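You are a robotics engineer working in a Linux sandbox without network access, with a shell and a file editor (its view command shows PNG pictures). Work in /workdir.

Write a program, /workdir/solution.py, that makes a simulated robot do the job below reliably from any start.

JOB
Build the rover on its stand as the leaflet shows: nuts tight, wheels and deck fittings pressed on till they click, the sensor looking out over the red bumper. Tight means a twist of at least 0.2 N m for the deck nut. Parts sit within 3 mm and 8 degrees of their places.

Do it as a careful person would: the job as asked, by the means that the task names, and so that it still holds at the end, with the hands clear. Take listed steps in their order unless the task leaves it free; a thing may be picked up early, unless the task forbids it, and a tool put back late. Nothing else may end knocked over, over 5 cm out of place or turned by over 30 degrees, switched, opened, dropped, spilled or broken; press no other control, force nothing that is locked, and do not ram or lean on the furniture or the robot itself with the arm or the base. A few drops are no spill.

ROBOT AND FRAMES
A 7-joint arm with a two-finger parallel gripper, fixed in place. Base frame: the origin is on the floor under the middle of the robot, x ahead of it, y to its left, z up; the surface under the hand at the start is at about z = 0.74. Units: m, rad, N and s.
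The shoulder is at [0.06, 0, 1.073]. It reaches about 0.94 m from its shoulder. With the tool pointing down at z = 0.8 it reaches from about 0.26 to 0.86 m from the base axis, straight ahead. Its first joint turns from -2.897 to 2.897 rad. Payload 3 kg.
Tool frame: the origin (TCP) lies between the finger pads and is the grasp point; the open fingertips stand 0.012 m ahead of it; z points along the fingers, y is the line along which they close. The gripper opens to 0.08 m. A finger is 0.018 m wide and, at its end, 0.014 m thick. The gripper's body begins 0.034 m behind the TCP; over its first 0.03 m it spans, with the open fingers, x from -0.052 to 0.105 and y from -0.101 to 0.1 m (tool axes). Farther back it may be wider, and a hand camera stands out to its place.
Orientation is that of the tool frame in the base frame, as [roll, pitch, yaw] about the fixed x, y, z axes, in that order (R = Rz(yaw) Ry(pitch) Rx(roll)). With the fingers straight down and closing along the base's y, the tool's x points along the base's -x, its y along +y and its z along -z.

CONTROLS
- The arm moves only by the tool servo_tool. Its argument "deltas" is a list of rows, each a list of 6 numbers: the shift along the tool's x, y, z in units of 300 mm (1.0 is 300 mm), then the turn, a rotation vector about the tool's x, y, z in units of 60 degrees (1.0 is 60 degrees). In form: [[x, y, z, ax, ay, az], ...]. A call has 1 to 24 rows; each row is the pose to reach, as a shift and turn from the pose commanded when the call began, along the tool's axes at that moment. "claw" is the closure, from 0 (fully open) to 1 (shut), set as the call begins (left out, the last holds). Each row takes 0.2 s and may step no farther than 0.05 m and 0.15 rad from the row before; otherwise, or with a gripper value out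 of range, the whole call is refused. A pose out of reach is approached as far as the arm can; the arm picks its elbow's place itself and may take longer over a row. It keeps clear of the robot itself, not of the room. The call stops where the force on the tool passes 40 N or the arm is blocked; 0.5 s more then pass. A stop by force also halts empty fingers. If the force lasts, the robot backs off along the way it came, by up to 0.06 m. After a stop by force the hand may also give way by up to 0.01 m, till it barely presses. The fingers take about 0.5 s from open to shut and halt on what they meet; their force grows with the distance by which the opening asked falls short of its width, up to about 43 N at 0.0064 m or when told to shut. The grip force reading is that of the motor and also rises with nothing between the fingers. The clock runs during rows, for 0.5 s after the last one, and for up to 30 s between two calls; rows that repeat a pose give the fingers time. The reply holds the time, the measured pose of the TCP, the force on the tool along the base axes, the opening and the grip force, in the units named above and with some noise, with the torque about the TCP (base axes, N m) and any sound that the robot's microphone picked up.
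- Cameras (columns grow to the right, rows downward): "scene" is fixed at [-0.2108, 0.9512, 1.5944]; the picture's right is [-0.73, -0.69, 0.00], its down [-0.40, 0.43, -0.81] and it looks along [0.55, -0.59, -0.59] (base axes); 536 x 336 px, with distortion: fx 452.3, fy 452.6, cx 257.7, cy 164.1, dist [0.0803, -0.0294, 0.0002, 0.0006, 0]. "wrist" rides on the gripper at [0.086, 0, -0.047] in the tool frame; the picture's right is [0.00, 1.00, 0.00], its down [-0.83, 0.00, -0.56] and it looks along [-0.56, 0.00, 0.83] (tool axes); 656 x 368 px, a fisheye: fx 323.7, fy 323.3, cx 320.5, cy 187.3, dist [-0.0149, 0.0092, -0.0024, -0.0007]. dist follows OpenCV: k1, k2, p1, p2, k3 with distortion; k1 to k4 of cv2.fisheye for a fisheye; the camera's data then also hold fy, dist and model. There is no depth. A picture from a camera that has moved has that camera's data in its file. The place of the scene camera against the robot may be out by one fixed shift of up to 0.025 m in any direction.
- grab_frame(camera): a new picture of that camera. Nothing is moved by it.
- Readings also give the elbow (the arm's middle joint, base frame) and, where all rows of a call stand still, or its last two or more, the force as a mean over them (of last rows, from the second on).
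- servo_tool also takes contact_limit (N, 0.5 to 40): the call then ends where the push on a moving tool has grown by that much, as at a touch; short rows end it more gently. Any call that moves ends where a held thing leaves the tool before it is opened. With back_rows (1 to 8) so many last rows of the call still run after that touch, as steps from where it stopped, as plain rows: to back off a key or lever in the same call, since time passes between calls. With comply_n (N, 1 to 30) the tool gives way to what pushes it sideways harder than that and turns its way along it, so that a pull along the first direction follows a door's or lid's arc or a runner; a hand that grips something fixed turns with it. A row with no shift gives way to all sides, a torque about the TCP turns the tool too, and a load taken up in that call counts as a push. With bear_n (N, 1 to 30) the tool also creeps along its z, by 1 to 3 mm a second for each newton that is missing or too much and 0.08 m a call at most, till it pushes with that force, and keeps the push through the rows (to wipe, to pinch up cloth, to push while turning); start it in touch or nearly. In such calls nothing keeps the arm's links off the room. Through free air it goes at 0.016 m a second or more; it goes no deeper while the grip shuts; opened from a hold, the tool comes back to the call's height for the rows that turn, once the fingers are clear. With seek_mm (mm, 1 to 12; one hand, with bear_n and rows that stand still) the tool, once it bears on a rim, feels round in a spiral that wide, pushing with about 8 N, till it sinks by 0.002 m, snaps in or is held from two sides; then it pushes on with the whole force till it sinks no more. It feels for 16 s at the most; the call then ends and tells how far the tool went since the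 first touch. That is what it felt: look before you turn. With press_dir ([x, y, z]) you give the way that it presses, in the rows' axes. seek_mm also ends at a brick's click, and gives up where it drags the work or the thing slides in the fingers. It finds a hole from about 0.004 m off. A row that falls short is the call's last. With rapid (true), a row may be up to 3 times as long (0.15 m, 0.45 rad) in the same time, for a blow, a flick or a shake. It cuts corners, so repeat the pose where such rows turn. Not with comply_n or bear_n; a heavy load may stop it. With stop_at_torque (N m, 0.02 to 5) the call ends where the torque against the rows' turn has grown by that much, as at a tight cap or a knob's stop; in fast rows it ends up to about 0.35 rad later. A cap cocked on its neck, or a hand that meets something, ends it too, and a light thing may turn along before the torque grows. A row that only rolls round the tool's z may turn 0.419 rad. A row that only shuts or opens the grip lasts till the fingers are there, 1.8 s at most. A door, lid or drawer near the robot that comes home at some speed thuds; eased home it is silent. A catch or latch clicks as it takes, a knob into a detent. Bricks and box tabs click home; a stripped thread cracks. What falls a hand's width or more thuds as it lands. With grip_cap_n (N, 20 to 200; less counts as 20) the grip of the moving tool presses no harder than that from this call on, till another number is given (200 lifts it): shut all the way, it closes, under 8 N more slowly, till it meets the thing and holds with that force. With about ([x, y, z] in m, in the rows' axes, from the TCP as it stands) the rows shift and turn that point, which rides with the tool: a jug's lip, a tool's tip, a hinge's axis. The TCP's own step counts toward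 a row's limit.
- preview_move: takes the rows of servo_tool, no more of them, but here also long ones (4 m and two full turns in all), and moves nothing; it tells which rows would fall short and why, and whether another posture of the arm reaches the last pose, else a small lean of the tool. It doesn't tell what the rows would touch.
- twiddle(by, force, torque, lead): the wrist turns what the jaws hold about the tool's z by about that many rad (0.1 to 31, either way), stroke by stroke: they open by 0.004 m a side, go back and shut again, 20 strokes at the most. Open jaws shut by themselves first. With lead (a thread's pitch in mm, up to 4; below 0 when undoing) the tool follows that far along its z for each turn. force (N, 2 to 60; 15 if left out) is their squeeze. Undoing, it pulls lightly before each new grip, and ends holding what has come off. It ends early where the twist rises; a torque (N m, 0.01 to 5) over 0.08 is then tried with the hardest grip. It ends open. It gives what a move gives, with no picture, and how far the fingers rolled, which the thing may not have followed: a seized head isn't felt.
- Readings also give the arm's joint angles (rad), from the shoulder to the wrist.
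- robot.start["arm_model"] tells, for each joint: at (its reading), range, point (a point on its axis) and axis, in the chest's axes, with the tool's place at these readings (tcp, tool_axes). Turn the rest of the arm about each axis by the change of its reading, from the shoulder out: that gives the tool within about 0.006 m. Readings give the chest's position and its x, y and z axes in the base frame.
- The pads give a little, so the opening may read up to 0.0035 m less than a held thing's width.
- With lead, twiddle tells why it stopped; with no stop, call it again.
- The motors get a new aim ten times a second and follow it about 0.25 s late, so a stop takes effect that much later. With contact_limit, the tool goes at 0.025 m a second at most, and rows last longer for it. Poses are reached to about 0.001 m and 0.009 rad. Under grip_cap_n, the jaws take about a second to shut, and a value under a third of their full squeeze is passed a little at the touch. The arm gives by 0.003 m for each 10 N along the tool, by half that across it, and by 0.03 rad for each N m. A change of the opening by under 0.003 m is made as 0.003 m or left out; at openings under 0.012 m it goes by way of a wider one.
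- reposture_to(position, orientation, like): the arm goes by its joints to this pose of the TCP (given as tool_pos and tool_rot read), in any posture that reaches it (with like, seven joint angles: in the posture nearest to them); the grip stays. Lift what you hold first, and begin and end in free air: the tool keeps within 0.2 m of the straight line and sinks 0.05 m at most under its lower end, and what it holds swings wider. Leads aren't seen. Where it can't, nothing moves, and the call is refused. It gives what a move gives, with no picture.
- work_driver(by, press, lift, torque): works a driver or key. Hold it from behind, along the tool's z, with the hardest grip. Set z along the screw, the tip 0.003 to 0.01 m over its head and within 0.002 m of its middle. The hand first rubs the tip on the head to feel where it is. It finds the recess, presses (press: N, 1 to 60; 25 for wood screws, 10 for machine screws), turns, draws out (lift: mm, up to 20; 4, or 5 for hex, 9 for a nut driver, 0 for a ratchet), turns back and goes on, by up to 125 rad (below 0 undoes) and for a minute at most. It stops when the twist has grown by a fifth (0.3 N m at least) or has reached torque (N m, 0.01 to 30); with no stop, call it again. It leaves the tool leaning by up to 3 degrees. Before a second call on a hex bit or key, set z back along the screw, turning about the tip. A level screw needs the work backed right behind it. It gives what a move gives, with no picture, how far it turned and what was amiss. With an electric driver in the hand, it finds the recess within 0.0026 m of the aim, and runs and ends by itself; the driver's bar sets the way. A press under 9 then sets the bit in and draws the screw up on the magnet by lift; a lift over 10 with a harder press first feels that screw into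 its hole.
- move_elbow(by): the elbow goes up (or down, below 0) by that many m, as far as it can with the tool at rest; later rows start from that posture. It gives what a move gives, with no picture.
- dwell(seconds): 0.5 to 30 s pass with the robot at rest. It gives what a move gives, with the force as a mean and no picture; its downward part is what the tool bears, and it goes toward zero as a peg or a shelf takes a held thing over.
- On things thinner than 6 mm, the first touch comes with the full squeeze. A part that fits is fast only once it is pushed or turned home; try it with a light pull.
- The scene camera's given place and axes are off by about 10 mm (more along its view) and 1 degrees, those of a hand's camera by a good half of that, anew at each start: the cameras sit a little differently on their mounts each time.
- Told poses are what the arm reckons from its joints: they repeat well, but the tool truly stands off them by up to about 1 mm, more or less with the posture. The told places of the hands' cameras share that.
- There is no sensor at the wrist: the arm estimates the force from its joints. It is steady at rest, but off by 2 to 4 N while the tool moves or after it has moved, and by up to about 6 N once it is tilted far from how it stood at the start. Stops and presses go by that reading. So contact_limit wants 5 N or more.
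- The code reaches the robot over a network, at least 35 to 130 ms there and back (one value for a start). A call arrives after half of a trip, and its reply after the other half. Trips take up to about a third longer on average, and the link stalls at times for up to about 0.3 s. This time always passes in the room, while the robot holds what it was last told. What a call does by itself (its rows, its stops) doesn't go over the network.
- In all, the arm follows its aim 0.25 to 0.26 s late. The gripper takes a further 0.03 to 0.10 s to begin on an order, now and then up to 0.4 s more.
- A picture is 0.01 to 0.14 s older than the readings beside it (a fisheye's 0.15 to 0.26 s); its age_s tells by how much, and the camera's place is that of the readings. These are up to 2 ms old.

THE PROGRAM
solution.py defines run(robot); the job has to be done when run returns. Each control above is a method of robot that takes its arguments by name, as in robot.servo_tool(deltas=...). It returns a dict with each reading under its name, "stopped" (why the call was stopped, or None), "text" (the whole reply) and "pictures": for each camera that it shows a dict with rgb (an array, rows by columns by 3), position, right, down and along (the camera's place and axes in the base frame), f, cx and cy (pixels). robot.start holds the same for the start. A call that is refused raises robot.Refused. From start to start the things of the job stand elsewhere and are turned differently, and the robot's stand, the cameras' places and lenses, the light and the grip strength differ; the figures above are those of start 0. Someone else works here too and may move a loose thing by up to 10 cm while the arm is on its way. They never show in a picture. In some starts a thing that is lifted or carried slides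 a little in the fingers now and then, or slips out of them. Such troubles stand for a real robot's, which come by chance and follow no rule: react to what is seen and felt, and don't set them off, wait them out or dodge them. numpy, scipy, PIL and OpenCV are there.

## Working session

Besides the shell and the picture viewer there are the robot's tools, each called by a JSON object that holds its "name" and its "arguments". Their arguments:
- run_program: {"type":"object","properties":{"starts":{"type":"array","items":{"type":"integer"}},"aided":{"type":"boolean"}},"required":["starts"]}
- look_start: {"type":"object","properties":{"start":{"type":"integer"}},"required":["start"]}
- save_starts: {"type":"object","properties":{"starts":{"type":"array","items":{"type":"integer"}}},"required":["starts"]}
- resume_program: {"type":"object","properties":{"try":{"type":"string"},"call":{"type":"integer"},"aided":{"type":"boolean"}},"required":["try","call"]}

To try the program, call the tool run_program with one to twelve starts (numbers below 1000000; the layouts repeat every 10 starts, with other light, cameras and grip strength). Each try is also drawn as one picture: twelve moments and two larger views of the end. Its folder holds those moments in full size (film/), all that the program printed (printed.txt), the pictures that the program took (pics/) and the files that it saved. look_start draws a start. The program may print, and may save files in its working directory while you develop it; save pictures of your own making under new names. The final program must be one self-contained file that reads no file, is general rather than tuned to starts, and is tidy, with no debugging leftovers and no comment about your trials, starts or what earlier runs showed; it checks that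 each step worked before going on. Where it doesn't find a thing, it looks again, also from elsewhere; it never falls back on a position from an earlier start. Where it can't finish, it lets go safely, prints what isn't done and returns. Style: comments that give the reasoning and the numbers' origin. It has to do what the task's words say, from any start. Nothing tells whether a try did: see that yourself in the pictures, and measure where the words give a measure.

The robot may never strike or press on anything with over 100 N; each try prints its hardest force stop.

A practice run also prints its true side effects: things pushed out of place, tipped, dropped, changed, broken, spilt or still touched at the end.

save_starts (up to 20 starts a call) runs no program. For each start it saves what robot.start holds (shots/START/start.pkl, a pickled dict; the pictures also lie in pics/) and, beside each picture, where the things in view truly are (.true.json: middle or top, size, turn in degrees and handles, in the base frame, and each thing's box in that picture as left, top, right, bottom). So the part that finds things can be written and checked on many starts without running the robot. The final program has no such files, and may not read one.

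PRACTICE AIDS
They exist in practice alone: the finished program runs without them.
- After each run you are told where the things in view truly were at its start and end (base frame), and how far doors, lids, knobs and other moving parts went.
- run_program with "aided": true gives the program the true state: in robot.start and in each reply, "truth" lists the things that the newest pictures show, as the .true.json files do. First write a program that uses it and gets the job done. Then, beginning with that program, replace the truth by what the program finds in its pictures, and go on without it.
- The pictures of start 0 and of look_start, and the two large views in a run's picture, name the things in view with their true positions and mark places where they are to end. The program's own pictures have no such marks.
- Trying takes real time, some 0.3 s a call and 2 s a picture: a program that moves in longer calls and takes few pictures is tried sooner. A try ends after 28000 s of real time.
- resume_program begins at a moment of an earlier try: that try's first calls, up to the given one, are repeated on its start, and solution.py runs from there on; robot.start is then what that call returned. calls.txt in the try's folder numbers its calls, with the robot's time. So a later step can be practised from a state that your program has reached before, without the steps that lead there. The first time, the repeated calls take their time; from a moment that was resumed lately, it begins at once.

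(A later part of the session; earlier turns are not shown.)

```bash
cd /workdir && cat src/j_job.py src/c_shapes.py; ls runs/028_start60010; cat dev/rp.py dev/pc.py
```

```text
# ---------------------------------------------------------------------------
# The job
# ---------------------------------------------------------------------------
class Stuck(Exception):
    """Trying again would not help."""


class Job:
    def __init__(self, robot):
        self.arm = Arm(robot)
        self.scene = Scene(self.arm)
        self.hand = Hand(self.arm, self.scene)
        self.steps = seats()
        self.spot = None  # where to look after a trouble, if not where the hand is
        self.baffled = 0  # how often in a row no plan was found

    def free_seats(self, kind=None):
        return [seat for step in self.steps for seat in step if kind in (None, seat.kind) and not seat.part]

    def planner(self, part, bold=False, bodies=None, targets=None):
        scene = self.scene
        bodies = scene.bodies(part) if bodies is None else bodies
        free = self.free_seats(part.kind)
        # A seat that has failed twice may have something on it, so the others get their turn first.
        targets = targets or [seat for seat in free if seat.tries < min(s.tries for s in free) + 2]
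        spots = free_spots(part, bodies + [scene.leaflet], scene.chassis.T, scene.table)
        return Planner(self.arm, part, bodies, scene.leaflet, scene.chassis.T, targets, spots, bold)

    def rescue(self, part):
        """Finish a part that has come down on a seat of its own."""
        chassis = self.scene.chassis.T
        for seat in self.free_seats(part.kind):
            offset = seat.T[:3, 3] - apply(inv(chassis), part.T[:3, 3])
            short = offset @ seat.way
            home = min((chassis @ seat.T @ S for S in part.kind.alike), key=lambda T: gap(T, part.T)[1])
            if part.kind.fold and not seat.clicks and part.off(home) > 3 * MM:
                continue  # it is caught on its pocket's wall or the like, and has to come off again
            if np.linalg.norm(offset - short * seat.way) < 2.5 * MM and gap(home, part.T)[1] < 12 * DEG and \
                    -3 * MM < short < (seat.entry - MM if seat.clicks else seat.loose + 2.5 * MM):
                planner = self.planner(part, targets=[seat])
                for grasp in filter(planner.seating, grasps(part.kind, home, (0,))):
                    note("RESCUE", part.kind.name, short / MM)  #D
                    self.hand.rescue(seat, part, home, planner.seating(grasp)[1], grasp.width)
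                    return True
        return False

    def fit_directly(self, part, bold):
        planner = self.planner(part, bold)
        plan = planner.direct(part.T)
        if plan:
            grasp, seat, tool = plan
            goal = inv(self.scene.chassis.T) @ tool @ inv(grasp.hold)
            note("FIT", part.kind.name, part.middle, "cost", grasp.cost)  #D
            if self.hand.take(part, grasp, planner):
                self.hand.install(seat, goal)
        return bool(plan)

    def move(self, part, bold):
        """Set the part down where, or the way up that, it is nearer to being fitted."""
        planner = self.planner(part, bold)
        plan = planner.staged(part.T)
        if plan:
            grasp, place = plan
            note("MOVE", part.kind.name, part.middle, "cost", grasp.cost, "to", place[:3, 3], place[2, :3])  #D
            if self.hand.take(part, grasp, planner):
                self.hand.put(place)
        return bool(plan)

    def make_room(self, part, bold):
        """Move a loose neighbour that keeps the hand from the part."""
        scene = self.scene
        effort = self.planner(part, bold).effort(part.T)
        for other in sorted(near(part, scene.loose(), 0.11), key=lambda p: np.linalg.norm(p.middle - part.middle)):
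            without = self.planner(part, bold, scene.bodies(part, other))
            if without.effort(part.T) < effort - 0.3 and self.move(other, bold):
                return True
        return False

    def threatened(self, part):
        """Whether the rover, as it grows, will come to be in the way of this part."""
        scene = self.scene
        if np.linalg.norm(part.middle - scene.chassis.middle) > 0.25 or part.cleared is part.T:
            return False
        number = next(i for i, step in enumerate(self.steps) if step[0].kind is part.kind)
        now = [b for b in scene.bodies() if b not in scene.loose()]
        coming = [Body(seat.kind.shape, scene.chassis.T @ seat.T)
                  for step in self.steps[:number + 1] for seat in step if not seat.part]
        for bold in (False, True):
            effort = self.planner(part, bold, now).effort(part.T)
            if effort < np.inf:
                break
        if self.planner(part, bold, now + coming).effort(part.T) > effort + 3:
            return True
        part.cleared = part.T
        return False

    def advance(self, kind):
        """Fit one part of this kind, or bring one nearer to being fitted."""
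        scene = self.scene
        if not scene.loose(kind):
            scene.review(scene.chassis.middle)
        own = scene.loose(kind)
        if not own:
            raise Stuck(f"a {kind.name} is nowhere to be seen")
        if any(map(self.rescue, own)):
            return
        first = [p for p in scene.loose() if self.threatened(p)]
        for parts, bold in itertools.product((first, own), (False, True)):
            if any(self.fit_directly(p, bold) for p in parts if p in own) or \
                    any(action(p, bold) for action in (self.move, self.make_room) for p in parts):
                self.baffled = 0
                return
        self.spot, self.baffled = own[0].middle, self.baffled + 1
        note("BAFFLED", [(np.round(apply(inv(scene.chassis.T), p.middle) / MM), p.T[2, :3]) for p in own])  #D
        raise (Trouble if self.baffled < 3 else Stuck)(f"there is no way to take a {kind.name}")

    def empty_hand(self):
        """Put back what the hand still holds.  Returns the place that it was at."""
        arm, hand = self.arm, self.hand
        spot = apply(arm.T, [0, 0, 0 if arm.load else HOVER])
        if arm.load:
            arm.grip(0)
            if hand.holding():
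                hand.put_back()
            else:
                self.scene.parts.remove(arm.load)
                hand.release(RELEASE)  # the fingers may have shut on a stud
        return spot

    def do(self, step):
        """Carry out one step of the leaflet.  After a trouble, look the place over and go on from what is there."""
        troubled, self.baffled = False, 0
        for _ in range(16 + 6 * len(step)):
            if all(seat.part for seat in step):
                return
            try:
                if troubled:
                    spot = self.empty_hand()
                    self.scene.review(spot if self.spot is None else self.spot)
                troubled, self.spot = False, None
                self.advance(step[0].kind)
            except (Trouble, np.linalg.LinAlgError) as trouble:
                print(f"Trying again, because {trouble}.")
                note("TROUBLE", trouble)  #D
                troubled = True
                DEV["troubles"] += 1  #D
                assert DEV["troubles"] < 45  #D
            checkpoint(self, step[0].kind.name)  #D
        if not all(seat.part for seat in step):
            raise Stuck(f"a {step[0].kind.name} could not be fitted")

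    def stand_clear(self):
        arm, scene = self.arm, self.scene
        try:
            self.empty_hand()
        except Trouble:  # then set it down right here
            arm.line(moved(arm.T, (TABLE_Z - arm.T[2, 3]) * EZ), 0.005, contact_limit=TOUCH)
            self.hand.release(2 * RELEASE)
        if not (scene.chassis and scene.look(scene.chassis.middle, 0.3)):
            arm.line(moved(arm.T, HOVER * EZ))


def run(robot):
    job = Job(robot)
    try:
        job.scene.survey()
        checkpoint(job, "survey")  #D
        for step in job.steps:
            job.do(step)
    except (Trouble, Stuck, np.linalg.LinAlgError) as reason:
        print(f"Giving up, because {reason}.")
    left = [seat.kind.name for seat in job.free_seats()]
    print("Not fitted: " + ", ".join(left) + "." if left else "The rover is built.")
    job.stand_clear()


# ---------------------------------------------------------------------------
# The things of the job, in mm, as measured in close pictures.  The chassis'
# frame lies on its plate, with x toward the red bumper.
# ---------------------------------------------------------------------------
def pocket(x, y, a, b):
    """Walls 3 mm thick and 6 mm high round a floor of 2a by 2b."""
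    return [box("blue", (x - a - 3.1, x + a + 3.1), (y + s * b, y + s * (b + 3.1)), (0, 6.1)) for s in (-1, 1)] + \
           [box("blue", (x + s * a, x + s * (a + 3.1)), (y - b, y + b), (0, 6.1)) for s in (-1, 1)]


CORNERS = list(itertools.product((1, -1), (1, -1)))
CHASSIS = Shape(
    box("blue", 83.9, 52.8, (-4, 0)),
    box("red", (77, 84), 45, (0, 14.2), 1),
    *pocket(0, 0, 29.35, 17.35),
    *[wall for sx, sy in CORNERS for wall in pocket(39 * sx, 40 * sy, 31.35, 9.85)],
    *[rod("blue", 2.7, EZ, (0, 22), (52 * s, 0, 0)) for s in (1, -1)],
    *[rod("steel", 3.1, EZ, (22, 39.6), (52 * s, 0, 0), 2) for s in (1, -1)],
    box("wood", 92, 45, (-9, -4)),
    box("wood", 18, 60, (-9, -4)),
    *[box("wood", (85 * s, 92 * s), 30, (-4, 1.8)) for s in (1, -1)],
    *[box("wood", 18, (54 * s, 60 * s), (-4, 1.8)) for s in (1, -1)])
STAND = Shape(box("wood", 70, 30, (-54, -9)))
DECK = Shape(
    box("orange", (-84, 108), 50, (0, 4)),
    box("black", 12.1, 15.1, (4, 20), 1),
    *[rod("hole", 3.5, EZ, (-0.02, 4.02), (52 * s, 0, 0)) for s in (1, -1)],
    *[rod("orange", 3.1, EZ, (4, 11.5), (95, 38 * s, 0)) for s in (1, -1)],
    box("orange", (91.5, 98.5), 5, (4, 12.5)))
PACK = Shape(box("black", 28.9, 16.9, 9.5, 1.5), box("label", 20, 13, (9.4, 9.52)))
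MOTOR = Shape(
    box("yellow", (-31, 7.5), 9.4, 11, 1),
    box("steel", (7.5, 26.5), 8.5, 11, 3),
    box("black", (26.5, 30.7), 7.6, 9.3, 1),
    rod("white", 3.9, EY, (9.4, 15.4), (-19.5, 0, 0)),
    rod("white", 2.8, EY, (15.4, 25.4), (-19.5, 0, 0), 0.5))
SPACER = Shape(rod("white", 7.4, EZ, (-11, 11)), rod("hole", 3.2, EZ, (-11.02, 11.02)))
NUT = Shape(rod("brass", 12.6, EZ, (-3, 7)), rod("brass", 7.8, EZ, (-7, -3)), rod("hole", 3, EZ, (-7.02, 7.02)))
WHEEL = Shape(
    rod("black", 27.9, EZ, (-10, 10), bevel=3),
    rod("white", 20.5, EZ, (-10.02, 10.02)),
    rod("hole", 2.8, EZ, (-10.04, 0)),
    rod("red", 4.4, EZ, (0, 10.5)))
# One wheel's half of a cradle: the board and two chocks.
CRADLE = Shape(box("wood", 50, 20, (0, 5)), *[box("wood", (17 * s, 23 * s), 20, (5, 10)) for s in (1, -1)])
CONTROL = Shape(box("green", 21.8, 27.8, 11, 1.5), box("label", 18, 24, (10.9, 11.02)))
BEACON = Shape(rod("black", 8, EZ, (0, 9.2)), rod("red", 7.9, EZ, (9.2, 16)), ball("red", 7.88, (0, 0, 16)))
SENSOR = Shape(
    box("white", 10, 11, (0, 25.7), 0.5),
    box("white", (-8.6, 2.6), 23, (25.7, 46), 1.5),
    *[rod("steel", 7.3, EX, (2.6, 12.6), (0, 12.6 * s, 36)) for s in (1, -1)],
    *[rod("black", 6.6, EX, (2.6, 12.62), (0, 12.6 * s, 36)) for s in (1, -1)])
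LEAFLET_WIDTH = 0.43
LEAFLET = Shape(box("paper", (-310, 0), 220, (-3, 0)))

# The hand in the tool frame: its tapering bar, the box opposite the camera, the camera, the wrist.
PALM = Shape(
    box("hand", 20, 101, (-60, -34)),
    box("hand", 26, 102, (-85, -55)),
    box("hand", 32, 102, (-145, -80)),
    box("hand", (-52, -20), 20, (-82, -45)),
    box("hand", (20, 105), 22, (-90, -58)),
    box("hand", (72, 97), 22, (-60, -52)),
    box("hand", (72, 88), 22, (-52, -45)),
    box("hand", 48, 48, (-230, -110)))
# One finger, with its pad at y = 0.
FINGER = Shape(
    box("hand", 9, (0, 14.2), (-7, 12)),
    box("hand", 9.5, (2, 18), (-13, -7)),
    box("hand", 10, (5, 22.5), (-19, -13)),
    box("hand", 10.5, (9, 26), (-36, -19)))


def fingers(tool, opening):
    return [Body(FINGER, tool @ rot_z(a) @ shift(y=opening / 2)) for a in (0, np.pi)]


def resting(shape, T):
    """The shape turned as by T, lying on the table with its middle over the origin."""
    return moved(T, np.r_[-apply(T, shape.middle)[:2], TABLE_Z - apply(T, shape.points)[:, 2].min()])


class Kind:
    """What the parts of one kind have in common.

    key    the colour by which to spot one.
    ups    its own axes that may point up when it lies on the table; the first `usual` of
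           them are how it is laid out, the others how it may lie after a fall.
    grips  (point in mm, closing axis, width in mm), the best first.
    fold   in how many turns about its z it looks alike; 0 for a round part.
    rise   how many mm above the grip's point to hold it, so that the fingertips clear its seat."""

    def __init__(self, name, count, shape, key, ups, usual, grips, fold, rise=0):
        self.name, self.count, self.shape, self.key = name, count, shape, COLOUR[key]
        self.fold, self.rise = fold, rise * MM
        # The turns that leave it as it was; a spacer goes on either way up.
        self.alike = np.array([rot_z(a * DEG) @ rot_x(b) for a in range(0, 360, 360 // (fold or 24))
                               for b in ((0, np.pi) if name == "spacer" else (0,))])
        self.flips = [np.eye(4)]  # the turns after which it looks much the same from afar
        self.grips = [(np.array(point) * MM, axis, width * MM) for point, axis, width in grips]
        self.rests = [resting(shape, inv(frame(up, EX if abs(up[0]) < 0.5 else EZ))) for up in ups]
        self.laid, self.fallen = self.rests[:usual], self.rests[usual:]


# Laid face down, the sensor rests on its eyes and its foot, 4 degrees off level.
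FACE_DOWN = np.array([-np.cos(4 * DEG), 0, np.sin(4 * DEG)])
KINDS = {k.name: k for k in (
    Kind("deck", 1, DECK, "orange", [EZ], 1, [((0, 0, 19), EY, 30), ((0, 0, 19), EX, 24)], 1),
    Kind("wheel", 4, WHEEL, "black", [EZ, EY, -EZ], 0, [((0, 0, 0), EY, 56), ((0, 0, 0), EZ, 20)], 0, 5),
    Kind("control unit", 1, CONTROL, "green", [EZ, -EZ, EX, EY], 1,
         [((0, 0, 0), EX, 44), ((0, 0, 0), EY, 56), ((0, 0, 0), EZ, 22)], 2, 4),
    Kind("power pack", 1, PACK, "black", [EZ, -EZ, EY, EX], 1,
         [((0, 0, 0), EY, 34), ((0, 0, 0), EX, 58), ((0, 0, 0), EZ, 19)], 2, 11),
    Kind("motor", 4, MOTOR, "yellow", [EZ, -EZ, EY, EX], 2,
         [((-2.5, 0, 0), EY, 19), ((-2.5, 0, 0), EZ, 22), ((0, 0, 0), EX, 62)], 1, 11),
    Kind("nut", 2, NUT, "yellow", [EZ, EY, -EZ], 1, [((0, 0, 0), EY, 25.5), ((0, 0, 0), EZ, 14)], 0, 7.5),
    Kind("beacon", 2, BEACON, "red", [EY, EZ], 1, [((0, 0, 11), EY, 16), ((0, 0, 12), EZ, 24)], 0, 4),
    Kind("sensor", 1, SENSOR, "white", [FACE_DOWN, EZ, EX, -EZ], 1,
         [((-2, 0, 36), EY, 46), ((0, 0, 12), EY, 22), ((-2, 0, 23), EZ, 46)], 1, 4),
    Kind("spacer", 2, SPACER, "white", [EZ, EY], 1, [((0, 0, 0), EY, 14.8), ((0, 0, 0), EZ, 22)], 0, 6))}
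KINDS["wheel"].laid = [moved(KINDS["wheel"].rests[1], 5 * MM * EZ)]  # it stands on the board of its cradle
KINDS["wheel"].flips.append(rot_x(np.pi))
KINDS["nut"].flips.append(rot_x(np.pi))
KINDS["motor"].flips += [rot_x(a * DEG) for a in (90, 180, 270)]
ROVER = Kind("chassis", 1, CHASSIS, "blue", [EZ], 1, [], 1)
ROVER.rests[0][2, 3] += 45 * MM  # the stand's pedestal


class Part(Body):
    def __init__(self, kind, T):
        super().__init__(kind.shape, T)
        self.kind, self.fitted = kind, False
        self.weight = self.share = 0.0  # how much of its edges was in view, and what share of that was met
        self.score = 0.0  # how well it matched in all
        self.vouched = False  # whether it was seen from several sides after a trouble
        self.cleared = None  # the pose in which it was found to stay within reach as the rover grows

    def off(self, T):
        """How far its farthest point is from where it would be at T."""
        return np.linalg.norm(self.points - apply(T, self.shape.points), axis=1).max()
calls.txt
film
film.png
pics
printed.txt
solution.py
# replay helper for runs of the final build
exec(open('dev/lib.py').read())
class Run:
    def __init__(s,name):
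        s.d='runs/'+name
        s.F=sorted(glob.glob(s.d+'/pics/*wrist.png'),key=lambda f:int(f.split('/')[-1].split('_')[0]))
        s.G=[0]+[int(l.split()[0]) for l in open(s.d+'/calls.txt') if 'grab_frame' in l]
        s.mount=np.eye(4)
        P=[s.pic(c) for c in s.G[1:11]]
        ch=search(ROVER,1,[P[0]],[],lambda p:True,**UNTRUE)[0]; ch.T=levelled(ch.T)
        for _ in range(2): s.mount,share=calibrate(ch,P,s.mount)
        s.fixed=[ch,Body(STAND,ch.T)]
        for p in P[:5]: p.T=p.told@s.mount
        s.chassis=ch; s.P=P; s.leaflet=find_leaflet(P[:5],ch)
        print('mount',s.mount[:3,3]/MM,share)
    def pic(s,c,opening=0.08):
        fn=s.F[s.G.index(c)]; j=json.load(open(fn[:-4]+'.json')); j['rgb']=cv2.imread(fn)[...,::-1].copy()
        T=frame(j['along'],j['right'],j['position'])@inv(CAMERA)
        return Picture(j,s.mount,fingers(T,opening))
# pictures by call number: pc.py RUN call call ... -> v/a.png (3 a row)
import sys,glob,cv2,numpy as np
d='runs/'+sys.argv[1]
F=sorted(glob.glob(d+'/pics/*wrist.png'),key=lambda f:int(f.split('/')[-1].split('_')[0]))
G=[0]+[int(l.split()[0]) for l in open(d+'/calls.txt') if 'grab_frame' in l]
ims=[]
for c in sys.argv[2:]:
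    i=G.index(int(c)); im=cv2.imread(F[i])[:,60:596].copy(); cv2.putText(im,f'call {c}',(5,20),0,0.7,(0,0,255),2); ims.append(im)
while len(ims)%3: ims.append(0*ims[0])
cv2.imwrite('v/a.png',np.vstack([np.hstack(ims[k:k+3]) for k in range(0,len(ims),3)]))
```

```bash
cd /workdir && export OMP_NUM_THREADS=1; cat dev/lib.py | head -40; cat dev/build.py; grep grab_frame runs/028_start60232/calls.txt | awk '{printf "%s(%s) ", $1,$2}'; echo; cat src/b_solid.py | sed -n 1,110p
```

```text
import sys,glob,pickle,json; sys.path.insert(0,'dev')
for f in sorted(glob.glob('src/[a-z]_*.py')): exec(compile(open(f).read(),f,'exec'))
from mont import mont
from ds import *
np.set_printoptions(suppress=True,linewidth=170,precision=3)
def overlay(p,bodies,others=(),sc=4,pad=15,gain=120,found=True):
    E=[Edges(p,b,[o for o in list(bodies)+list(others) if o is not b]) for b in bodies]; E=[e for e in E if len(e.points)]
    U=p.project(np.vstack([apply(b.T,b.shape.points) for b in bodies]))
    lo=np.clip(U.min(0)-pad,0,p.size-20).astype(int);hi=np.clip(U.max(0)+pad,lo+20,p.size).astype(int)
    im=np.clip(p.rgb[lo[1]:hi[1],lo[0]:hi[0]]*gain,0,255).astype(np.uint8)
    im=cv2.resize(im,None,fx=sc,fy=sc,interpolation=cv2.INTER_CUBIC)
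    for e in E:
        e.search(2); r=e.misfit()
        for u,w,s,m in zip(e.pixels(),e.weight,e.strength,r):
            c=(0,255,0) if s>0.3 and abs(m)<0.7 else (255,0,255)
            cv2.circle(im,tuple((((u-lo+0.5)*sc-0.5)*4).astype(int)),5 if w>0.3 else 2,c,-1,cv2.LINE_AA,2)
    return im
class Dummy:
    class Refused(Exception): pass
def offline(path):
    S=pickle.load(open(path,'rb')); P=S if 'state' in S else None
    if P: S=P['state']
    r=Dummy(); r.start={**S['reading'],**S['model']}
    job=Job(r); thaw(job,S); DEV['job']=job; DEV['model']=S['model']
    if P:
        DEV['truth']=P['truth']
        job.pic=Picture(P['data']['wrist'],job.arm.mount,fingers(job.arm.T,job.arm.opening))
    return job
LOG=sys.stdout
"""build.py [final] | [state.pkl] [script.py]"""
import sys,glob,re,base64,zlib
a=sys.argv[1:]
final='final' in a
src=''.join(open(f).read() for f in sorted(glob.glob('/workdir/src/[a-%s]_*.py'%('y' if final else 'z'))))
if final:
    src=''.join(l for l in src.splitlines(True) if not l.rstrip().endswith('#D'))
else:
    for x in a:
        if x.endswith('.pkl'): src=src.replace('STATE = None  #STATE','STATE = %r'%base64.b64encode(zlib.compress(open(x,'rb').read())).decode())
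        if x.startswith('inject='): src=src.replace('INJECT = 0  #INJECT','INJECT = '+x[7:])
        if x.endswith('.py'): src=src.replace('SCRIPT = None  #SCRIPT','SCRIPT = %r'%open(x).read())
compile(src,'solution.py','exec')
open('/workdir/solution.py','w').write(src)
print(len(src.splitlines()),'lines')
2(3.6) 4(7.2) 6(10.8) 8(16.2) 10(18.7) 12(26.0) 14(29.0) 16(32.4) 18(35.7) 20(38.8) 22(71.5) 24(75.7) 26(79.0) 28(84.4) 31(99.1) 41(120.1) 43(123.5) 45(128.7) 48(138.3) 54(154.0) 61(165.3) 63(168.9) 68(179.5) 73(186.7) 75(190.2) 80(200.4) 87(215.4) 89(219.9) 100(240.3) 105(252.4) 110(259.1) 112(264.4) 123(284.2) 132(299.1) 134(302.5) 136(307.7) 138(321.1) 141(331.2) 144(342.4) 146(375.9) 148(379.3) 150(384.3) 152(417.6) 154(421.1) 156(425.9) 158(458.9) 


# ---------------------------------------------------------------------------
# Solids.  Every thing is a few boxes, rods and balls.  The same shapes serve
# to predict edges in a picture and to keep the hand clear.
# ---------------------------------------------------------------------------
TABLE_Z = 0.7405  # the task's "about 0.74", as the fingertips find it

# Colours (R, G, B) of upward faces in a picture scaled so that the table is 1, 1, 1.
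PAINT = {
    "table": (1.0, 1.0, 1.0),
    "blue": (0.25, 0.5, 1.05),
    "orange": (1.55, 0.66, 0.17),
    "red": (1.4, 0.25, 0.22),
    "yellow": (1.5, 1.15, 0.2),
    "brass": (1.15, 0.78, 0.12),
    "green": (0.2, 0.75, 0.28),
    "wood": (1.3, 1.0, 0.6),
    "black": (0.3, 0.3, 0.3),
    "white": (1.4, 1.4, 1.38),
    "label": (1.4, 1.4, 1.38),
    "steel": (1.2, 1.2, 1.2),
    "paper": (1.5, 1.5, 1.45),
    "hole": (0.3, 0.3, 0.3),
    "hand": (0.5, 0.5, 0.5),
}
COLOUR = {name: i for i, name in enumerate(PAINT)}
RGB = np.array(list(PAINT.values()))


class Solid:
    def __init__(self, kind, colour, T, half, bevel=0.0):
        self.kind, self.colour, self.T = kind, COLOUR[colour], T
        self.half, self.bevel = np.asarray(half, float), bevel
        self.radius = np.linalg.norm(self.half)
        self.points = self.skin(np.clip(self.radius / 4, 3 * MM, 10 * MM))

    def distance(self, p):
        """Signed distance of points given in the solid's own frame."""
        if self.kind == "ball":
            return np.linalg.norm(p, axis=-1) - self.half[0]
        if self.kind == "rod":
            q = np.stack([np.hypot(p[..., 0], p[..., 1]), np.abs(p[..., 2])], -1) - self.half[1:]
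        else:
            q = np.abs(p) - self.half
        return np.linalg.norm(np.maximum(q, 0), axis=-1) + np.minimum(q.max(-1), 0)

    def hit(self, o, d):
        """Depth (inf for a miss) and normal where the rays from o along d enter."""
        d = np.where(np.abs(d) < 1e-9, 1e-9, d)
        t0, t1 = (-self.half - o) / d, (self.half - o) / d
        near, far = np.minimum(t0, t1), np.maximum(t0, t1)
        normal = -np.sign(d) * np.eye(3)[near.argmax(1)]
        near, far = near.max(1), far.min(1)
        if self.kind != "box":
            round_axes = np.array([1, 1, self.kind == "ball"])
            e, c = d * round_axes, o * round_axes
            a, b = (e * e).sum(1), e @ c
            root = b * b - a * (c @ c - self.half[0] ** 2)
            width = np.sqrt(np.maximum(root, 0))
            enter, leave = (-b - width) / a, (-b + width) / a
            side = enter >= near
            normal[side] = (c + e[side] * enter[side, None]) / self.half[0]
            near, far = np.maximum(near, enter), np.where(root > 0, np.minimum(far, leave), -1)
        return np.where((near < far) & (near > 0), near, np.inf), normal

    def edges(self, step):
        """Points along the fixed edges, with the normals of the two faces that meet there."""
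        rows = [np.zeros((0, 9))]
        if self.kind == "box":
            for a, s, t in itertools.product(range(3), (-1, 1), (-1, 1)):
                along, n1, n2 = np.roll(np.eye(3), -a, 0) * [[1], [s], [t]]
                u = spread(self.half[a] - self.bevel, step)
                p = (n1 + n2) * self.half + np.outer(u, along)
                rows.append(np.hstack([p, np.tile(np.r_[n1, n2], (len(p), 1))]))
        elif self.kind == "rod":
            out = ring(max(12, int(2 * np.pi * self.half[0] / step)))
            for s in (-1, 1):
                rows.append(np.hstack([(out + s * EZ) * self.half, out, np.tile(s * EZ, (len(out), 1))]))
        return np.vstack(rows)

    def limb(self, eye, step):
        """Points and tangents where the round surface turns away from the eye."""
        r = self.half[0]
        if self.kind == "ball":
            F = frame(eye, np.array([0.6, 0.48, 0.64]))[:3, :3]
            out = ring(int(2 * np.pi * r / step))
            return r * out @ F.T, np.cross(EZ, out) @ F.T
        reach = np.hypot(eye[0], eye[1])
        if self.kind == "box" or reach <= r:
            return np.zeros((0, 3)), np.zeros((0, 3))
        u = np.outer(spread(self.half[2] - self.bevel, step), EZ)
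        p = np.vstack([r * level(heading(eye) + s * np.arccos(r / reach)) + u for s in (-1, 1)])
        return p, np.tile(EZ, (len(p), 1))

    def skin(self, step):
        """Points all over the surface, corners included."""
        if self.kind == "box":
            axes = [np.linspace(-h, h, int(2 * h / step) + 2) for h in self.half]
            p = np.stack(np.meshgrid(*axes), -1).reshape(-1, 3)
            return p[(np.abs(p) > self.half - 1e-9).any(1)]
        r, h = self.half[1:]
        out = ring(max(8, int(2 * np.pi * r / step)))
        if self.kind == "ball":
            return np.vstack([r * (out * np.cos(a) + EZ * np.sin(a)) for a in np.linspace(-1.4, 1.4, 7)])
        side = [r * out + z * EZ for z in np.linspace(-h, h, int(2 * h / step) + 2)]
        ends = [k * ring(max(3, int(2 * np.pi * k / step))) + z * EZ
                for k in np.arange(r - step, 0, -step) for z in (-h, h)]
        return np.vstack(side + ends)
```

```bash
cd /workdir && cat dev/sim.py | head -150; cat dev/dry2.py
```

```text
"""logic test on a crude fake world with rendering. args: layout [p_move p_slide p_slip] ; env S=1 runs the survey"""
exec(open('dev/dry.py').read())
class Sim(Fake):
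    def __init__(s,n,ps=(0,0,0)):
        Fake.__init__(s);s.C,lf,s.parts=world(n);s.fixed=[Body(CHASSIS,s.C),Body(STAND,s.C),Body(LEAFLET,lf)]+cradles(s.parts)
        s.rng=np.random.default_rng(n+int(os.environ.get('SEED',0)));s.held=None;s.ps=ps;s.seats=[z for st in seats() for z in st];s.turned=0
        s.cam=dict(START['pictures']['wrist']);P=Picture(s.cam);P.T=np.eye(4)
        u,v=np.meshgrid(np.arange(656),np.arange(368));s.rays=P.rays(np.dstack([u,v]).reshape(-1,2))
        s.mount=inv(s.T)@P.told
        s.start['pictures']=dict(scene=s.render(START['pictures']['scene']),wrist=s.grab_frame()['pictures']['wrist'])
    def render(s,cam,rays=None):
        P=Picture(cam);h,w=cam['rgb'].shape[:2]
        rays=P.rays(np.dstack(np.meshgrid(np.arange(w),np.arange(h))).reshape(-1,2)) if rays is None else rays@P.T[:3,:3].T
        d,c,nm,o=cast(s.fixed+s.parts+fingers(s.T,s.w),P.eye,rays)
        im=(RGB[c]*(0.72+0.28*nm[:,2:])*135).reshape(h,w,3).astype(np.float32)
        return {**cam,'rgb':np.clip(cv2.GaussianBlur(im,(5,5),0.8)+s.rng.normal(0,2,im.shape),0,255).astype(np.uint8)}
    def grab_frame(s,camera=None):
        T=s.T@s.mount;s.cam.update(position=T[:3,3],right=T[:3,0],down=T[:3,1],along=T[:3,2])
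        return {'pictures':{'wrist':s.render(s.cam,s.rays)},'truth':[dict(name=p.kind.name,centre=p.middle) for p in s.parts]}
    def reply(s,text='',stopped=None):
        return {'clock':s.t,'tool_pos':s.T[:3,3],'tool_rot':Rotation.from_matrix(s.T[:3,:3]).as_euler('xyz'),'joint angles':s.q,'grip_width':s.w,'stopped':stopped,'text':text,'force':[0,0,0],'wrist_torque':0}
    def dwell(s,seconds): return s.reply()
    def twiddle(s,**k): s.turned+=1;s.w=0.039;return s.reply('torque asked' if s.turned%3==0 else '')
    def seat(s,p):
        for z in s.seats:
            if z.kind is p.kind and not z.part:
                way=s.C[:3,:3]@z.way;d=(s.C@z.T)[:3,3]-p.T[:3,3];sh=d@way;lat=d-sh*way
                if np.linalg.norm(lat)<0.012 and -0.01<sh<z.entry+0.004: return z,way,sh,lat
    def drop(s,p):
        r=s.seat(p)
        if r and r[2]<r[0].entry-0.002 and np.linalg.norm(r[3])<0.003:
            p.T=min((s.C@r[0].T@S for S in p.kind.alike),key=lambda T:gap(T,p.T)[1]);r[0].part=p;p.fitted=True;return
        R=max((R@S for R in p.kind.rests for S in p.kind.alike),key=lambda R:R[2,:3]@p.T[2,:3])
        M=(p.T[:3,:3]@R[:3,:3].T);p.T=pose([*p.middle[:2],0])@rot_z(np.arctan2(M[1,0]-M[0,1],M[0,0]+M[1,1]))@R
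        if p.kind.name=='wheel' and any(np.linalg.norm(c.middle[:2]-p.middle[:2])<0.008 for c in s.fixed[3:]): p.T=moved(p.T,0.005*EZ)
    def scatter(s,p,rests,reach):
        for _ in range(500):
            T=pose([*(p.middle[:2]+s.rng.uniform(-reach,reach,2)),0])@rot_z(s.rng.uniform(0,7))@rests[s.rng.integers(len(rests))];reach*=1.01
            P=apply(T,p.shape.points)
            if min(b.distance(P).min() for b in s.fixed+s.parts if b is not p)>0.012 and 0.36<np.hypot(*T[:2,3])<0.85: p.T=T;return
    def servo_tool(s,deltas,claw=None,contact_limit=None,bear_n=None,seek_mm=None,press_dir=None,stop_at_torque=None):
        if stop_at_torque: return s.reply('torque grew','x')
        if claw is not None:
            w=0.08*(1-claw)
            if s.held and w>s.w: s.drop(s.held);s.held=None
            elif not s.held:
                for p in s.parts:
                    P=apply(inv(s.T)@p.T,p.shape.points);P=P[(abs(P[:,0])<0.009)&(P[:,2]<0.012)&(P[:,2]>-0.007)&(abs(P[:,1])<s.w/2+0.001)]
                    if len(P) and np.ptp(P[:,1])>w:
                        w=np.ptp(P[:,1])
                        if not p.fitted: p.T=moved(p.T,-s.T[:3,1]*(P[:,1].max()+P[:,1].min())/2);s.held=p;s.rel=inv(s.T)@p.T
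                        else: assert p.kind.name=='nut'
            else: w=s.w
            s.w=w
        if bear_n and s.held and (r:=s.seat(s.held)):
            z,way,sh,lat=r
            if np.linalg.norm(lat)<(seek_mm or 1)*MM:
                s.T=moved(s.T,lat+way*(sh-z.loose));s.held.T=s.T@s.rel;return s.reply('heard: snap'*z.clicks,'sank')
            return s.reply()
        o=s.T;last=np.zeros(6)
        if not 0<len(deltas)<=24: raise s.Refused('rows')
        for d in deltas:
            d=np.array(d)*np.r_[[.3]*3,[60*DEG]*3];a,b=gap(twist(last),twist(d));last=d
            if a>0.05 or b>0.15: raise s.Refused(f'step {a} {b}')
        far=np.linalg.norm(np.array(deltas[-1][:3]))*0.3>0.1
        if far and not s.held and s.rng.random()<s.ps[0]:
            end=(o@twist(d))[:3,3];c=[p for p in s.parts if not p.fitted and p.kind.name!='wheel' and np.linalg.norm(p.middle-end)<0.08]
            if c: print('  ## moved',c[0].kind.name);s.scatter(c[0],[resting(c[0].shape,c[0].T)],0.07)
        for i,d in enumerate(deltas):
            goal=o@twist(np.array(d)*np.r_[[.3]*3,[60*DEG]*3]);T0=s.T;s.t+=0.2
            q=s.q.copy();q[2]*=0.9;q,ok=s.kin.solve([goal],q,0.0);s.q=q[0]
            if not ok[0]: s.T=s.kin.forward(q)[0][0];return s.reply('out of reach')
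            for t in np.linspace(0,1,8 if contact_limit else 2)[1:]:
                s.T=blend(T0,goal,t)
                if s.held:
                    p=s.held;p.T=s.T@s.rel
                    if contact_limit and (r:=s.seat(p)):
                        z,way,sh,lat=r;inn=np.linalg.norm(lat)<0.0008
                        if sh<(z.loose if inn else z.entry-0.0005): return s.reply('heard: snap'*int(z.clicks and inn),'touch')
                    elif contact_limit and goal[2,3]<T0[2,3] and apply(p.T,p.shape.points)[:,2].min()<TABLE_Z-0.0005: return s.reply('','touch')
            if s.held and far and i==len(deltas)//2:
                if s.rng.random()<s.ps[1]: s.rel=shift(s.rng.normal(0,.003),0,s.rng.uniform(0,.003))@rot_y(s.rng.normal(0,.07))@s.rel;print('  ## slid')
                elif s.rng.random()<s.ps[2]:
                    p=s.held;s.held=None;s.w=0;print('  ## slipped',p.kind.name);s.scatter(p,p.kind.rests,0.05);return s.reply('heard: thud; left the tool','left the tool')
            c=Room([b for b in s.fixed+s.parts if b is not s.held],None).clearance(s.T,s.w+0.002)
            if c==0 and not s.turned%3: print('  ## HAND COLLIDES',s.T[:3,3])
        s.t+=0.6
        return s.reply()
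time.sleep=lambda t:None
def checkpoint(*a):pass
n=int(sys.argv[1]);sim=Sim(n,[float(a) for a in sys.argv[2:]] or (0,0,0))
class Spy2:
    def __getattr__(s,k):
        f=getattr(sim,k)
        if k!='grab_frame': return f
        def g(**a): r=f();DEV['truth']=r['truth'];DEV['clock']=sim.t;return r
        return g
job=Job(Spy2()) if os.environ.get('S') else make(n,Job,Spy2())
DEV['troubles']=-100
DEV['model']={k:START[k] for k in ("arm_model", "chest position", "chest axes")}
_n2=note
def note(*a):
    _n2(*a)
    if a[0]=='TROUBLE' and 'no way' in str(a[1]):
        job.hand.grasp=None;pickle.dump(freeze(job),open('v/simfail%d.pkl'%n,'wb'));DEV['nw']=DEV.get('nw',0)+1
        if DEV['nw']>1: print('RESULT stuck');sys.exit()
if not job.scene.chassis: job.scene.survey()
for step in job.steps: job.do(step)
job.stand_clear()
print('RESULT',n,sum(bool(z.part) for z in sim.seats),'of 18')
"""dry run with the retry flow. args: layouts"""
import sys; ARGS=sys.argv[1:]; sys.argv=['x']
exec(open('dev/dry.py').read())
def note(*a):
    if VERB>1 and str(a[0]).startswith('travel'):_note(*a)
def checkpoint(*a): pass
_take=DryHand.take
def take(s,part,g,planner):
    s.arm.failed.append(part.T@g.hold); s.origin=part.T
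    try: r=_take(s,part,g,planner)
    except AssertionError as e: raise Trouble('assert '+str(e))
    s.arm.failed.pop(); return r
DryHand.take=take
def wrapf(fn):
    def g(s,*a):
        try: return fn(s,*a)
        except AssertionError as e: raise Trouble('assert '+str(e))
    return g
DryHand.put=wrapf(DryHand.put); DryHand.install=wrapf(DryHand.install)
def empty(s):
    if s.arm.load: s.arm.load.T=s.hand.origin; s.arm.load=None
    return s.arm.T[:3,3]
Dry.empty_hand=empty
def review(s,spot):
    for a in (0,60,-60):
        try: s.look(np.r_[spot[:2],TABLE_Z+0.02],0.25,heading(spot)+a*DEG,25)
        except Trouble: pass
Scene.review=review; Arm.picture=lambda s:None
import io,contextlib
for a in ARGS:
    n=int(a); job=make(n); sc=job.scene; DEV['troubles']=-100; res='ok'
    buf=io.StringIO()
    with contextlib.redirect_stdout(sys.stdout if VERB else buf):
        for step in job.steps:
            try: job.do(step)
            except Stuck as e:
                k=step[0].kind
                res=f"STUCK {e} {[(np.round(apply(inv(sc.chassis.T),p.middle)[:2]*1000),round(float(np.hypot(p.middle[0]-0.06,p.middle[1])),2)) for p in sc.loose(k)]}"; break
            except Exception as e: res='EXC '+str(e); break
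    print(n,res,'takes',job.n,'cpu',round(time.process_time()-job.t0),[l[22:-1] for l in buf.getvalue().splitlines() if l.startswith('Trying')],flush=True)
```

```bash
cd /workdir && export OMP_NUM_THREADS=1; cat dev/dry.py; cat src/z_dev.py | sed -n 1,164p
```

```text
"""planner + travel dry run. args: layouts (0-9 real, >=10 synthetic)"""
exec(open('dev/lib.py').read())
W={k%10:v for k,v in pickle.load(open('dev/worlds.pkl','rb')).items()}
START=pickle.load(open('shots/0/start.pkl','rb'))
def cradles(parts): return [Body(CRADLE,pose([*p.T[:2,3],TABLE_Z])@rot_z(heading(p.T[:,2])+np.pi/2)) for p in parts if p.kind.name=='wheel']
def world(n):
    if n<10:
        C,lf,ps=W[n];return C,lf,[Part(KINDS[k],T) for k,T in ps]
    rng=np.random.default_rng(n);C,lf,_=W[n%10];U=rng.uniform
    parts=[];fixed=[Body(CHASSIS,C),Body(STAND,C),Body(LEAFLET,lf)];h=heading(C[:,0])
    def far(T,k):
        m=apply(T,KINDS[k].shape.middle);return np.hypot(m[0]-0.06,m[1])>0.875 or np.hypot(m[0],m[1])<0.35
    def at(k,x,y,yaw,rest=0): return pose([*apply(C,[x,y,0])[:2],0])@rot_z(h+yaw*DEG)@KINDS[k].laid[rest]
    def ok(ps,g=0.02):
        for p in ps:
            P=apply(p.T,p.shape.points)
            if far(p.T,p.kind.name) or min(b.distance(P).min() for b in fixed[1:]+parts)<g or fixed[0].distance(P).min()<0.004: return False
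            x,y,_=apply(inv(C),p.middle)
            if abs(x)<0.105 and abs(y)<0.063: return False
        return True
    def add(f,g=0.02):
        for _ in range(2000):
            ps=f()
            if ok(ps,g): parts.extend(ps);fixed.extend(cradles(ps));return
        raise Exception('layout')
    add(lambda:[Part(KINDS['deck'],at('deck',U(-.07,.05),U(.108,.22),rng.choice([0,0,0,90,-90])+U(-11,11)))])
    def pair(s):
        x,y,a=U(-.1,.1),s*U(.27,.4),U(-32,32);f=rng.choice([0,180])
        return [Part(KINDS['wheel'],at('wheel',x+d*np.cos(a*DEG),y+d*np.sin(a*DEG),a+f)) for d in (-.05,.05)]
    add(lambda:pair(1));add(lambda:pair(-1))
    for i in range(4): add(lambda:[Part(KINDS['motor'],at('motor',U(-.11,.17),U(-.3,0),U(-35,35)+180*(i%2),i//2))],0.012)
    for k,y in (('power pack',(-.46,0)),('spacer',(-.44,0)),('spacer',(-.44,0)),('control unit',(-.08,.45)),('nut',(-.12,.45)),('nut',(-.12,.45)),('beacon',(-.15,.46)),('beacon',(-.15,.46)),('sensor',(0,.4))):
        add(lambda:[Part(KINDS[k],at(k,U(-.22,.2),U(*y),U(0,360)))])
    return C,lf,parts
class Fake:
    class Refused(Exception): pass
    def __init__(s):
        s.start=dict(START);s.kin=Kinematics(START);s.q=np.array(START['joint angles']);s.T=Arm(s).T;s.t=0;s.w=0.08;s.trace=[]
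    def servo_tool(s,deltas,claw=None,**k):
        o=s.T;last=np.zeros(6);text=''
        if not 0<len(deltas)<=24: raise s.Refused('rows')
        for d in deltas:
            d=np.array(d)*np.r_[[.3]*3,[60*DEG]*3];a,b=gap(twist(last),twist(d));last=d
            if a>0.05 or b>0.15: raise s.Refused(f'step {a} {b}')
            q=s.q.copy();q[2]*=0.9
            q,ok=s.kin.solve([o@twist(d)],q,0.0);s.q=q[0];s.t+=0.2
            if not ok[0]: s.T=s.kin.forward(q)[0][0];text='out of reach';print('      fake miss',mm(inv(s.T)@o@twist(d)),s.q);break
            s.T=o@twist(d);s.trace.append(s.T)
        if claw is not None: s.w=0.08*(1-claw)
        s.t+=0.6
        return {'tool_pos':s.T[:3,3],'tool_rot':Rotation.from_matrix(s.T[:3,:3]).as_euler('xyz'),'joint angles':s.q,'grip_width':s.w,'stopped':None,'text':text,'force':[0,0,0]}
class DryHand(Hand):
    def go(s,goal,*a):
        arm=s.arm;r=arm.robot;t=r.t;r.trace=[];c=time.process_time()
        arm.travel(goal,s.scene.room(),*a);s.job.cpu=max(s.job.cpu,time.process_time()-c)
        if arm.load:
            z=[apply(T@inv(arm.hold),arm.load.shape.points)[:,2].min()-TABLE_Z for T in r.trace]
            s.job.Z+=z;return f't{r.t-t:.1f} z {np.round(np.array(z[::2])*1000).astype(int).tolist()}'
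    def take(s,part,g,planner):
        arm=s.arm;s.job.n+=1
        if s.job.n>60: raise Exception('loop')
        s.job.msg=f"{part.kind.name} at {np.round(apply(inv(s.scene.chassis.T),part.middle)[:2]*1000)} r{np.hypot(*part.middle[:2]):.2f} lean {lean(part.T@g.hold)/DEG:.0f} op+{(g.opening-g.width)*1000:.0f} w{g.width*1000:.0f} cost {g.cost:.1f}"
        tool=part.T@g.hold
        s.go(tool@shift(z=-planner.hover),g.opening)
        assert arm.line(tool),'descent'
        arm.grip(g.width);arm.load,arm.hold=part,g.hold
        assert arm.rows([moved(tool,e) for e in g.exit]),'exit'
        return True
    def put(s,T):
        arm=s.arm;m=s.go(moved(T@arm.hold,0.033*EZ));assert arm.line(T@arm.hold),'put'
        s.job.say('MOVE',s.job.msg,'->',np.round(apply(inv(s.scene.chassis.T),T[:3,3])[:2]*1000),f'lean {lean(T@arm.hold)/DEG:.0f}',m)
        arm.load.T=T;arm.load=None;assert arm.line(arm.T@shift(z=-HOVER)),'back'
    def install(s,seat,goal):
        arm=s.arm;C=s.scene.chassis.T;tool=C@goal@arm.hold;part=arm.load
        m=s.go(moved(tool,-C[:3,:3]@seat.way*(seat.entry+0.025)));assert arm.line(tool),'seat'
        if VERB>1:s.job.say('fit',s.job.msg,f'lean {lean(tool)/DEG:.0f}',m)
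        arm.load=None;part.T,part.fitted,seat.part=C@goal,True,part;assert arm.line(arm.T@shift(z=-HOVER)),'back'
class Dry(Job):
    def __init__(s,r):
        Job.__init__(s,r);s.hand=DryHand(s.arm,s.scene);s.hand.job=s;s.Z=[];s.cpu=0
    def say(s,*a):
        if VERB:print('   ',*a,f'[{time.process_time()-s.t0:.0f}]',flush=True)
_note=note
def note(*a):
    if 'dry.py' not in sys.argv[0] or str(a[0]).startswith('travel'):_note(*a)
import os;VERB=int(os.environ.get('V',1))
def make(n,cls=Dry,robot=None):
    C,lf,parts=world(n);job=cls(robot or Fake());sc=job.scene;job.n=0;job.t0=time.process_time();job.msg=''
    sc.chassis=Part(ROVER,C);sc.leaflet=Body(LEAFLET,lf);sc.fixed=[sc.chassis,Body(STAND,C)]+cradles(parts);sc.parts=parts
    sc.table=cv2.convexHull(np.vstack([apply(b.T,b.shape.points)[:,:2] for b in sc.bodies()]).astype(np.float32))
    return job
def dry(n):
    job=make(n);sc=job.scene;bad=0
    if VERB:print('layout',n)
    for step in job.steps:
        try:
            while not all(z.part for z in step): job.advance(step[0].kind)
        except (Trouble,AssertionError) as e:
            bad+=1;k=step[0].kind
            print('  FAIL',n,e,[(np.round(apply(inv(sc.chassis.T),p.middle)[:2]*1000),round(float(np.hypot(p.middle[0]-0.06,p.middle[1])),2)) for p in sc.loose(k)] if 'no way to take' in str(e) else job.msg+' '+traceback.format_exc().split('\n')[-8 if isinstance(e,Trouble) else -4].strip(),flush=True)
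            job.arm.load=None;job.arm.robot.__init__();job.arm.reading=job.arm.robot.start
            for p,z in zip(sc.loose(k),[z for z in step if not z.part]):p.T=sc.chassis.T@z.T;p.fitted=True;z.part=p
    print('done',n,'bad',bad,'takes',job.n,'simt',round(job.arm.robot.t),'cpu',round(time.process_time()-job.t0),'maxtravelcpu',round(job.cpu,1),'carry rows',len(job.Z),'z pct',np.round(np.percentile(job.Z,[25,50,75,95,100])*1000),flush=True)
if __name__=='__main__' and 'dry.py' in sys.argv[0]:
    for a in sys.argv[1:]: dry(int(a))


# ---- development hooks -----------------------------------------------------
import pickle, base64, zlib, traceback
np.set_printoptions(suppress=True, linewidth=200, precision=4)
SHAPES = dict(CHASSIS=CHASSIS, STAND=STAND, CRADLE=CRADLE, LEAFLET=LEAFLET)
DEV = dict(calls=0, log=[], clock=0, pics=0, troubles=0)


LOG = open("log.txt", "a") if "mont" not in dir() and "glob" not in dir() else None


def note(*a):
    print(f"[{DEV['calls']} t{DEV['clock']:.0f} c{time.process_time():.0f}]",
          *[round(float(x), 4) if isinstance(x, (float, np.floating)) else x for x in a], file=LOG, flush=True)


def mm(T):
    return f"{np.round(T[:3, 3] / MM, 2)} {np.round(rotvec(T) / DEG, 2)}"


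class Spy:
    def __init__(self, robot):
        self._r, self.start, self.Refused = robot, dict(robot.start), robot.Refused

    def inject(self, k):
        job = DEV["job"]; arm = job.arm
        names = [f.name for f in traceback.extract_stack()]
        if not arm.load or "travel" not in names or "install" not in names or DEV.get("busy"):
            return None
        kind = arm.load.kind
        if DEV.setdefault("drops", []).count(kind.name) >= (kind.count + 1) // 2 or RNG.random() > INJECT:
            return None
        at = [apply(arm.T, np.array(d[:3]) * 0.3) for d in k["deltas"]]
        c = [i for i, p in enumerate(at) if np.linalg.norm((p - job.scene.chassis.middle)[:2]) < 0.15]
        if not c or np.linalg.norm((at[0] - at[-1])[:2]) < 0.01:
            return None
        i = RNG.choice(c)
        DEV["busy"] = True; DEV["drops"].append(kind.name)
        self.servo_tool(deltas=k["deltas"][:i + 1])
        self.servo_tool(deltas=[[0.0] * 6] * 2, claw=closure(arm.opening + 0.006))
        r = dict(self.servo_tool(deltas=[[0.0] * 6], claw=1.0))
        DEV["busy"] = False
        note("## DROP", kind.name, "at", np.round(apply(inv(job.scene.chassis.T), at[i]) / MM))
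        r["stopped"] = "the held thing left the tool"; r["text"] += "\nstopped: the held thing left the tool"
        return r

    def __getattr__(self, name):
        def call(**k):
            if INJECT and name == "servo_tool" and (r := self.inject(k)):
                return r
            DEV["calls"] += 1
            r = getattr(self._r, name)(**k)
            DEV["clock"] = r.get("clock", DEV["clock"])
            if name == "grab_frame":
                DEV["pics"] += 1
                DEV["truth"] = r.get("truth")
                arm = DEV["job"].arm
                pickle.dump(dict(data=r["pictures"], truth=r.get("truth"), state=freeze(DEV["job"])),
                            open(f"p{DEV['calls']:04d}.pkl", "wb"))
            else:
                extra = [l for l in r["text"].split("\n") if l.split(":")[0] not in (
                    "clock", "tool_pos", "tool_rot", "force", "wrist_torque", "grip_width", "grasp_force", "joint angles",
                    "elbow", "chest position", "chest axes", "joints allow a turn about the tool's z of", "mean force")]
                o = " ".join(f"{a}={np.round(b, 3) if a != 'deltas' else len(b)}" for a, b in k.items())
                extra = [e for e in extra if not e.startswith("stops so far")]
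                extra = [e.replace("the force on the tool changed by as much as was asked; the commanded pose now lies on the row's line, as far along as the tool got", "TOUCH") for e in extra]
                if extra or set(k) - {"deltas", "claw", "contact_limit", "seconds"}:
                    note("   ", name, o, "F", r["force"], "M", r["wrist_torque"], "w", r["grip_width"], extra)
            return r
        return call


def freeze(job):
    sc, arm = job.scene, job.arm
    names = {id(v): k for k, v in SHAPES.items()}
    plain = lambda o: {k: v for k, v in vars(o).items() if k not in ("shape", "kind")}
    return dict(calls=DEV["calls"], mount=arm.mount, model=DEV["model"], table=sc.table,
                reading={k: v for k, v in arm.reading.items() if k not in ("pictures", "truth")},
                leaflet=sc.leaflet and sc.leaflet.T, fixed=[(names[id(b.shape)], b.T) for b in sc.fixed],
                parts=[(p.kind.name, plain(p)) for p in sc.parts],
                load=sc.parts.index(arm.load) if arm.load else None, hold=arm.hold,
                grasp=job.hand.grasp and vars(job.hand.grasp), origin=job.hand.origin,
                seats=[[sc.parts.index(z.part) if z.part in sc.parts else None for z in step] for step in job.steps])


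def thaw(job, S):
    sc, arm = job.scene, job.arm
    DEV["calls"], arm.mount, sc.table = S["calls"], S["mount"], S["table"]
    sc.leaflet = None if S["leaflet"] is None else Body(LEAFLET, S["leaflet"])
    if S["fixed"]:
        sc.chassis = Part(ROVER, S["fixed"][0][1])
        sc.fixed = [sc.chassis] + [Body(SHAPES[n], T) for n, T in S["fixed"][1:]]
    for n, v in S["parts"]:
        p = Part(KINDS[n], v["T"])
        vars(p).update(v)
        sc.parts.append(p)
    arm.load, arm.hold = None if S["load"] is None else sc.parts[S["load"]], S["hold"]
    if S.get("grasp"):
        job.hand.grasp, job.hand.origin = Grasp(0, 0, 0, 0), S["origin"]
        vars(job.hand.grasp).update(S["grasp"])
    for step, row in zip(job.steps, S["seats"]):
        for z, i in zip(step, row):
            z.part = None if i is None else sc.parts[i]


def checkpoint(job, what=""):
    job.arm.call("dwell", seconds=0.5)
    pickle.dump(freeze(job), open(f"s{DEV['calls']:04d}.pkl", "wb"))
    note("== CHECKPOINT", DEV["calls"], what)


def truly(body, frame=np.eye(4)):
    t = [t for t in DEV.get("truth") or [] if "centre" in t]
    if not t:
        return ""
    b = min(t, key=lambda t: np.linalg.norm(t["centre"] - body.middle))
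    return f"truth {b['name']} off {np.round((body.middle - b['centre']) @ frame[:3, :3] / MM, 1)} yaw {b.get('yaw')} tilt {b.get('tilt')}"


INJECT = 0  #INJECT
RNG = np.random.default_rng()
STATE = None  #STATE
SCRIPT = None  #SCRIPT


def run(robot):
    spy = Spy(robot)
    S = STATE and pickle.loads(zlib.decompress(base64.b64decode(STATE)))
    if S:
        spy.start = {**S["reading"], **{k: v for k, v in robot.start.items()}, **S["model"]}
    DEV["model"] = {k: spy.start[k] for k in ("arm_model", "chest position", "chest axes")}
    job = DEV["job"] = Job(spy)
    if S:
        thaw(job, S)
    try:
        if SCRIPT:
            exec(SCRIPT, {**globals(), "job": job, "arm": job.arm, "scene": job.scene})
        else:
            try:
                if not job.scene.chassis:
                    job.scene.survey()
                    checkpoint(job, "survey")
                for step in job.steps:
                    try:
                        job.do(step)
                    except Stuck as reason:
                        note("STUCK", reason); print("STUCK", reason)
                        if not INJECT or step[0].kind.name in ("deck",):
                            raise
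                        k = step[0].kind; k.count -= sum(not z.part for z in step) - len(job.scene.loose(k))
                        if k.name == "motor":
                            job.steps[5][:] = [w for w, m in zip(job.steps[5], step) if m.part]
                        if k.name == "spacer":
                            job.steps[4][:] = [w for w, m in zip(job.steps[4], step) if m.part]
            except (Trouble, Stuck) as reason:
                print("GIVING UP", reason)
                note("GIVING UP", reason)
            job.stand_clear()
            print("left:", [seat.kind.name for seat in job.free_seats()])
    except Exception:
        print(traceback.format_exc()[-600:])
        note(traceback.format_exc())
    note("end; pictures", DEV["pics"])
```

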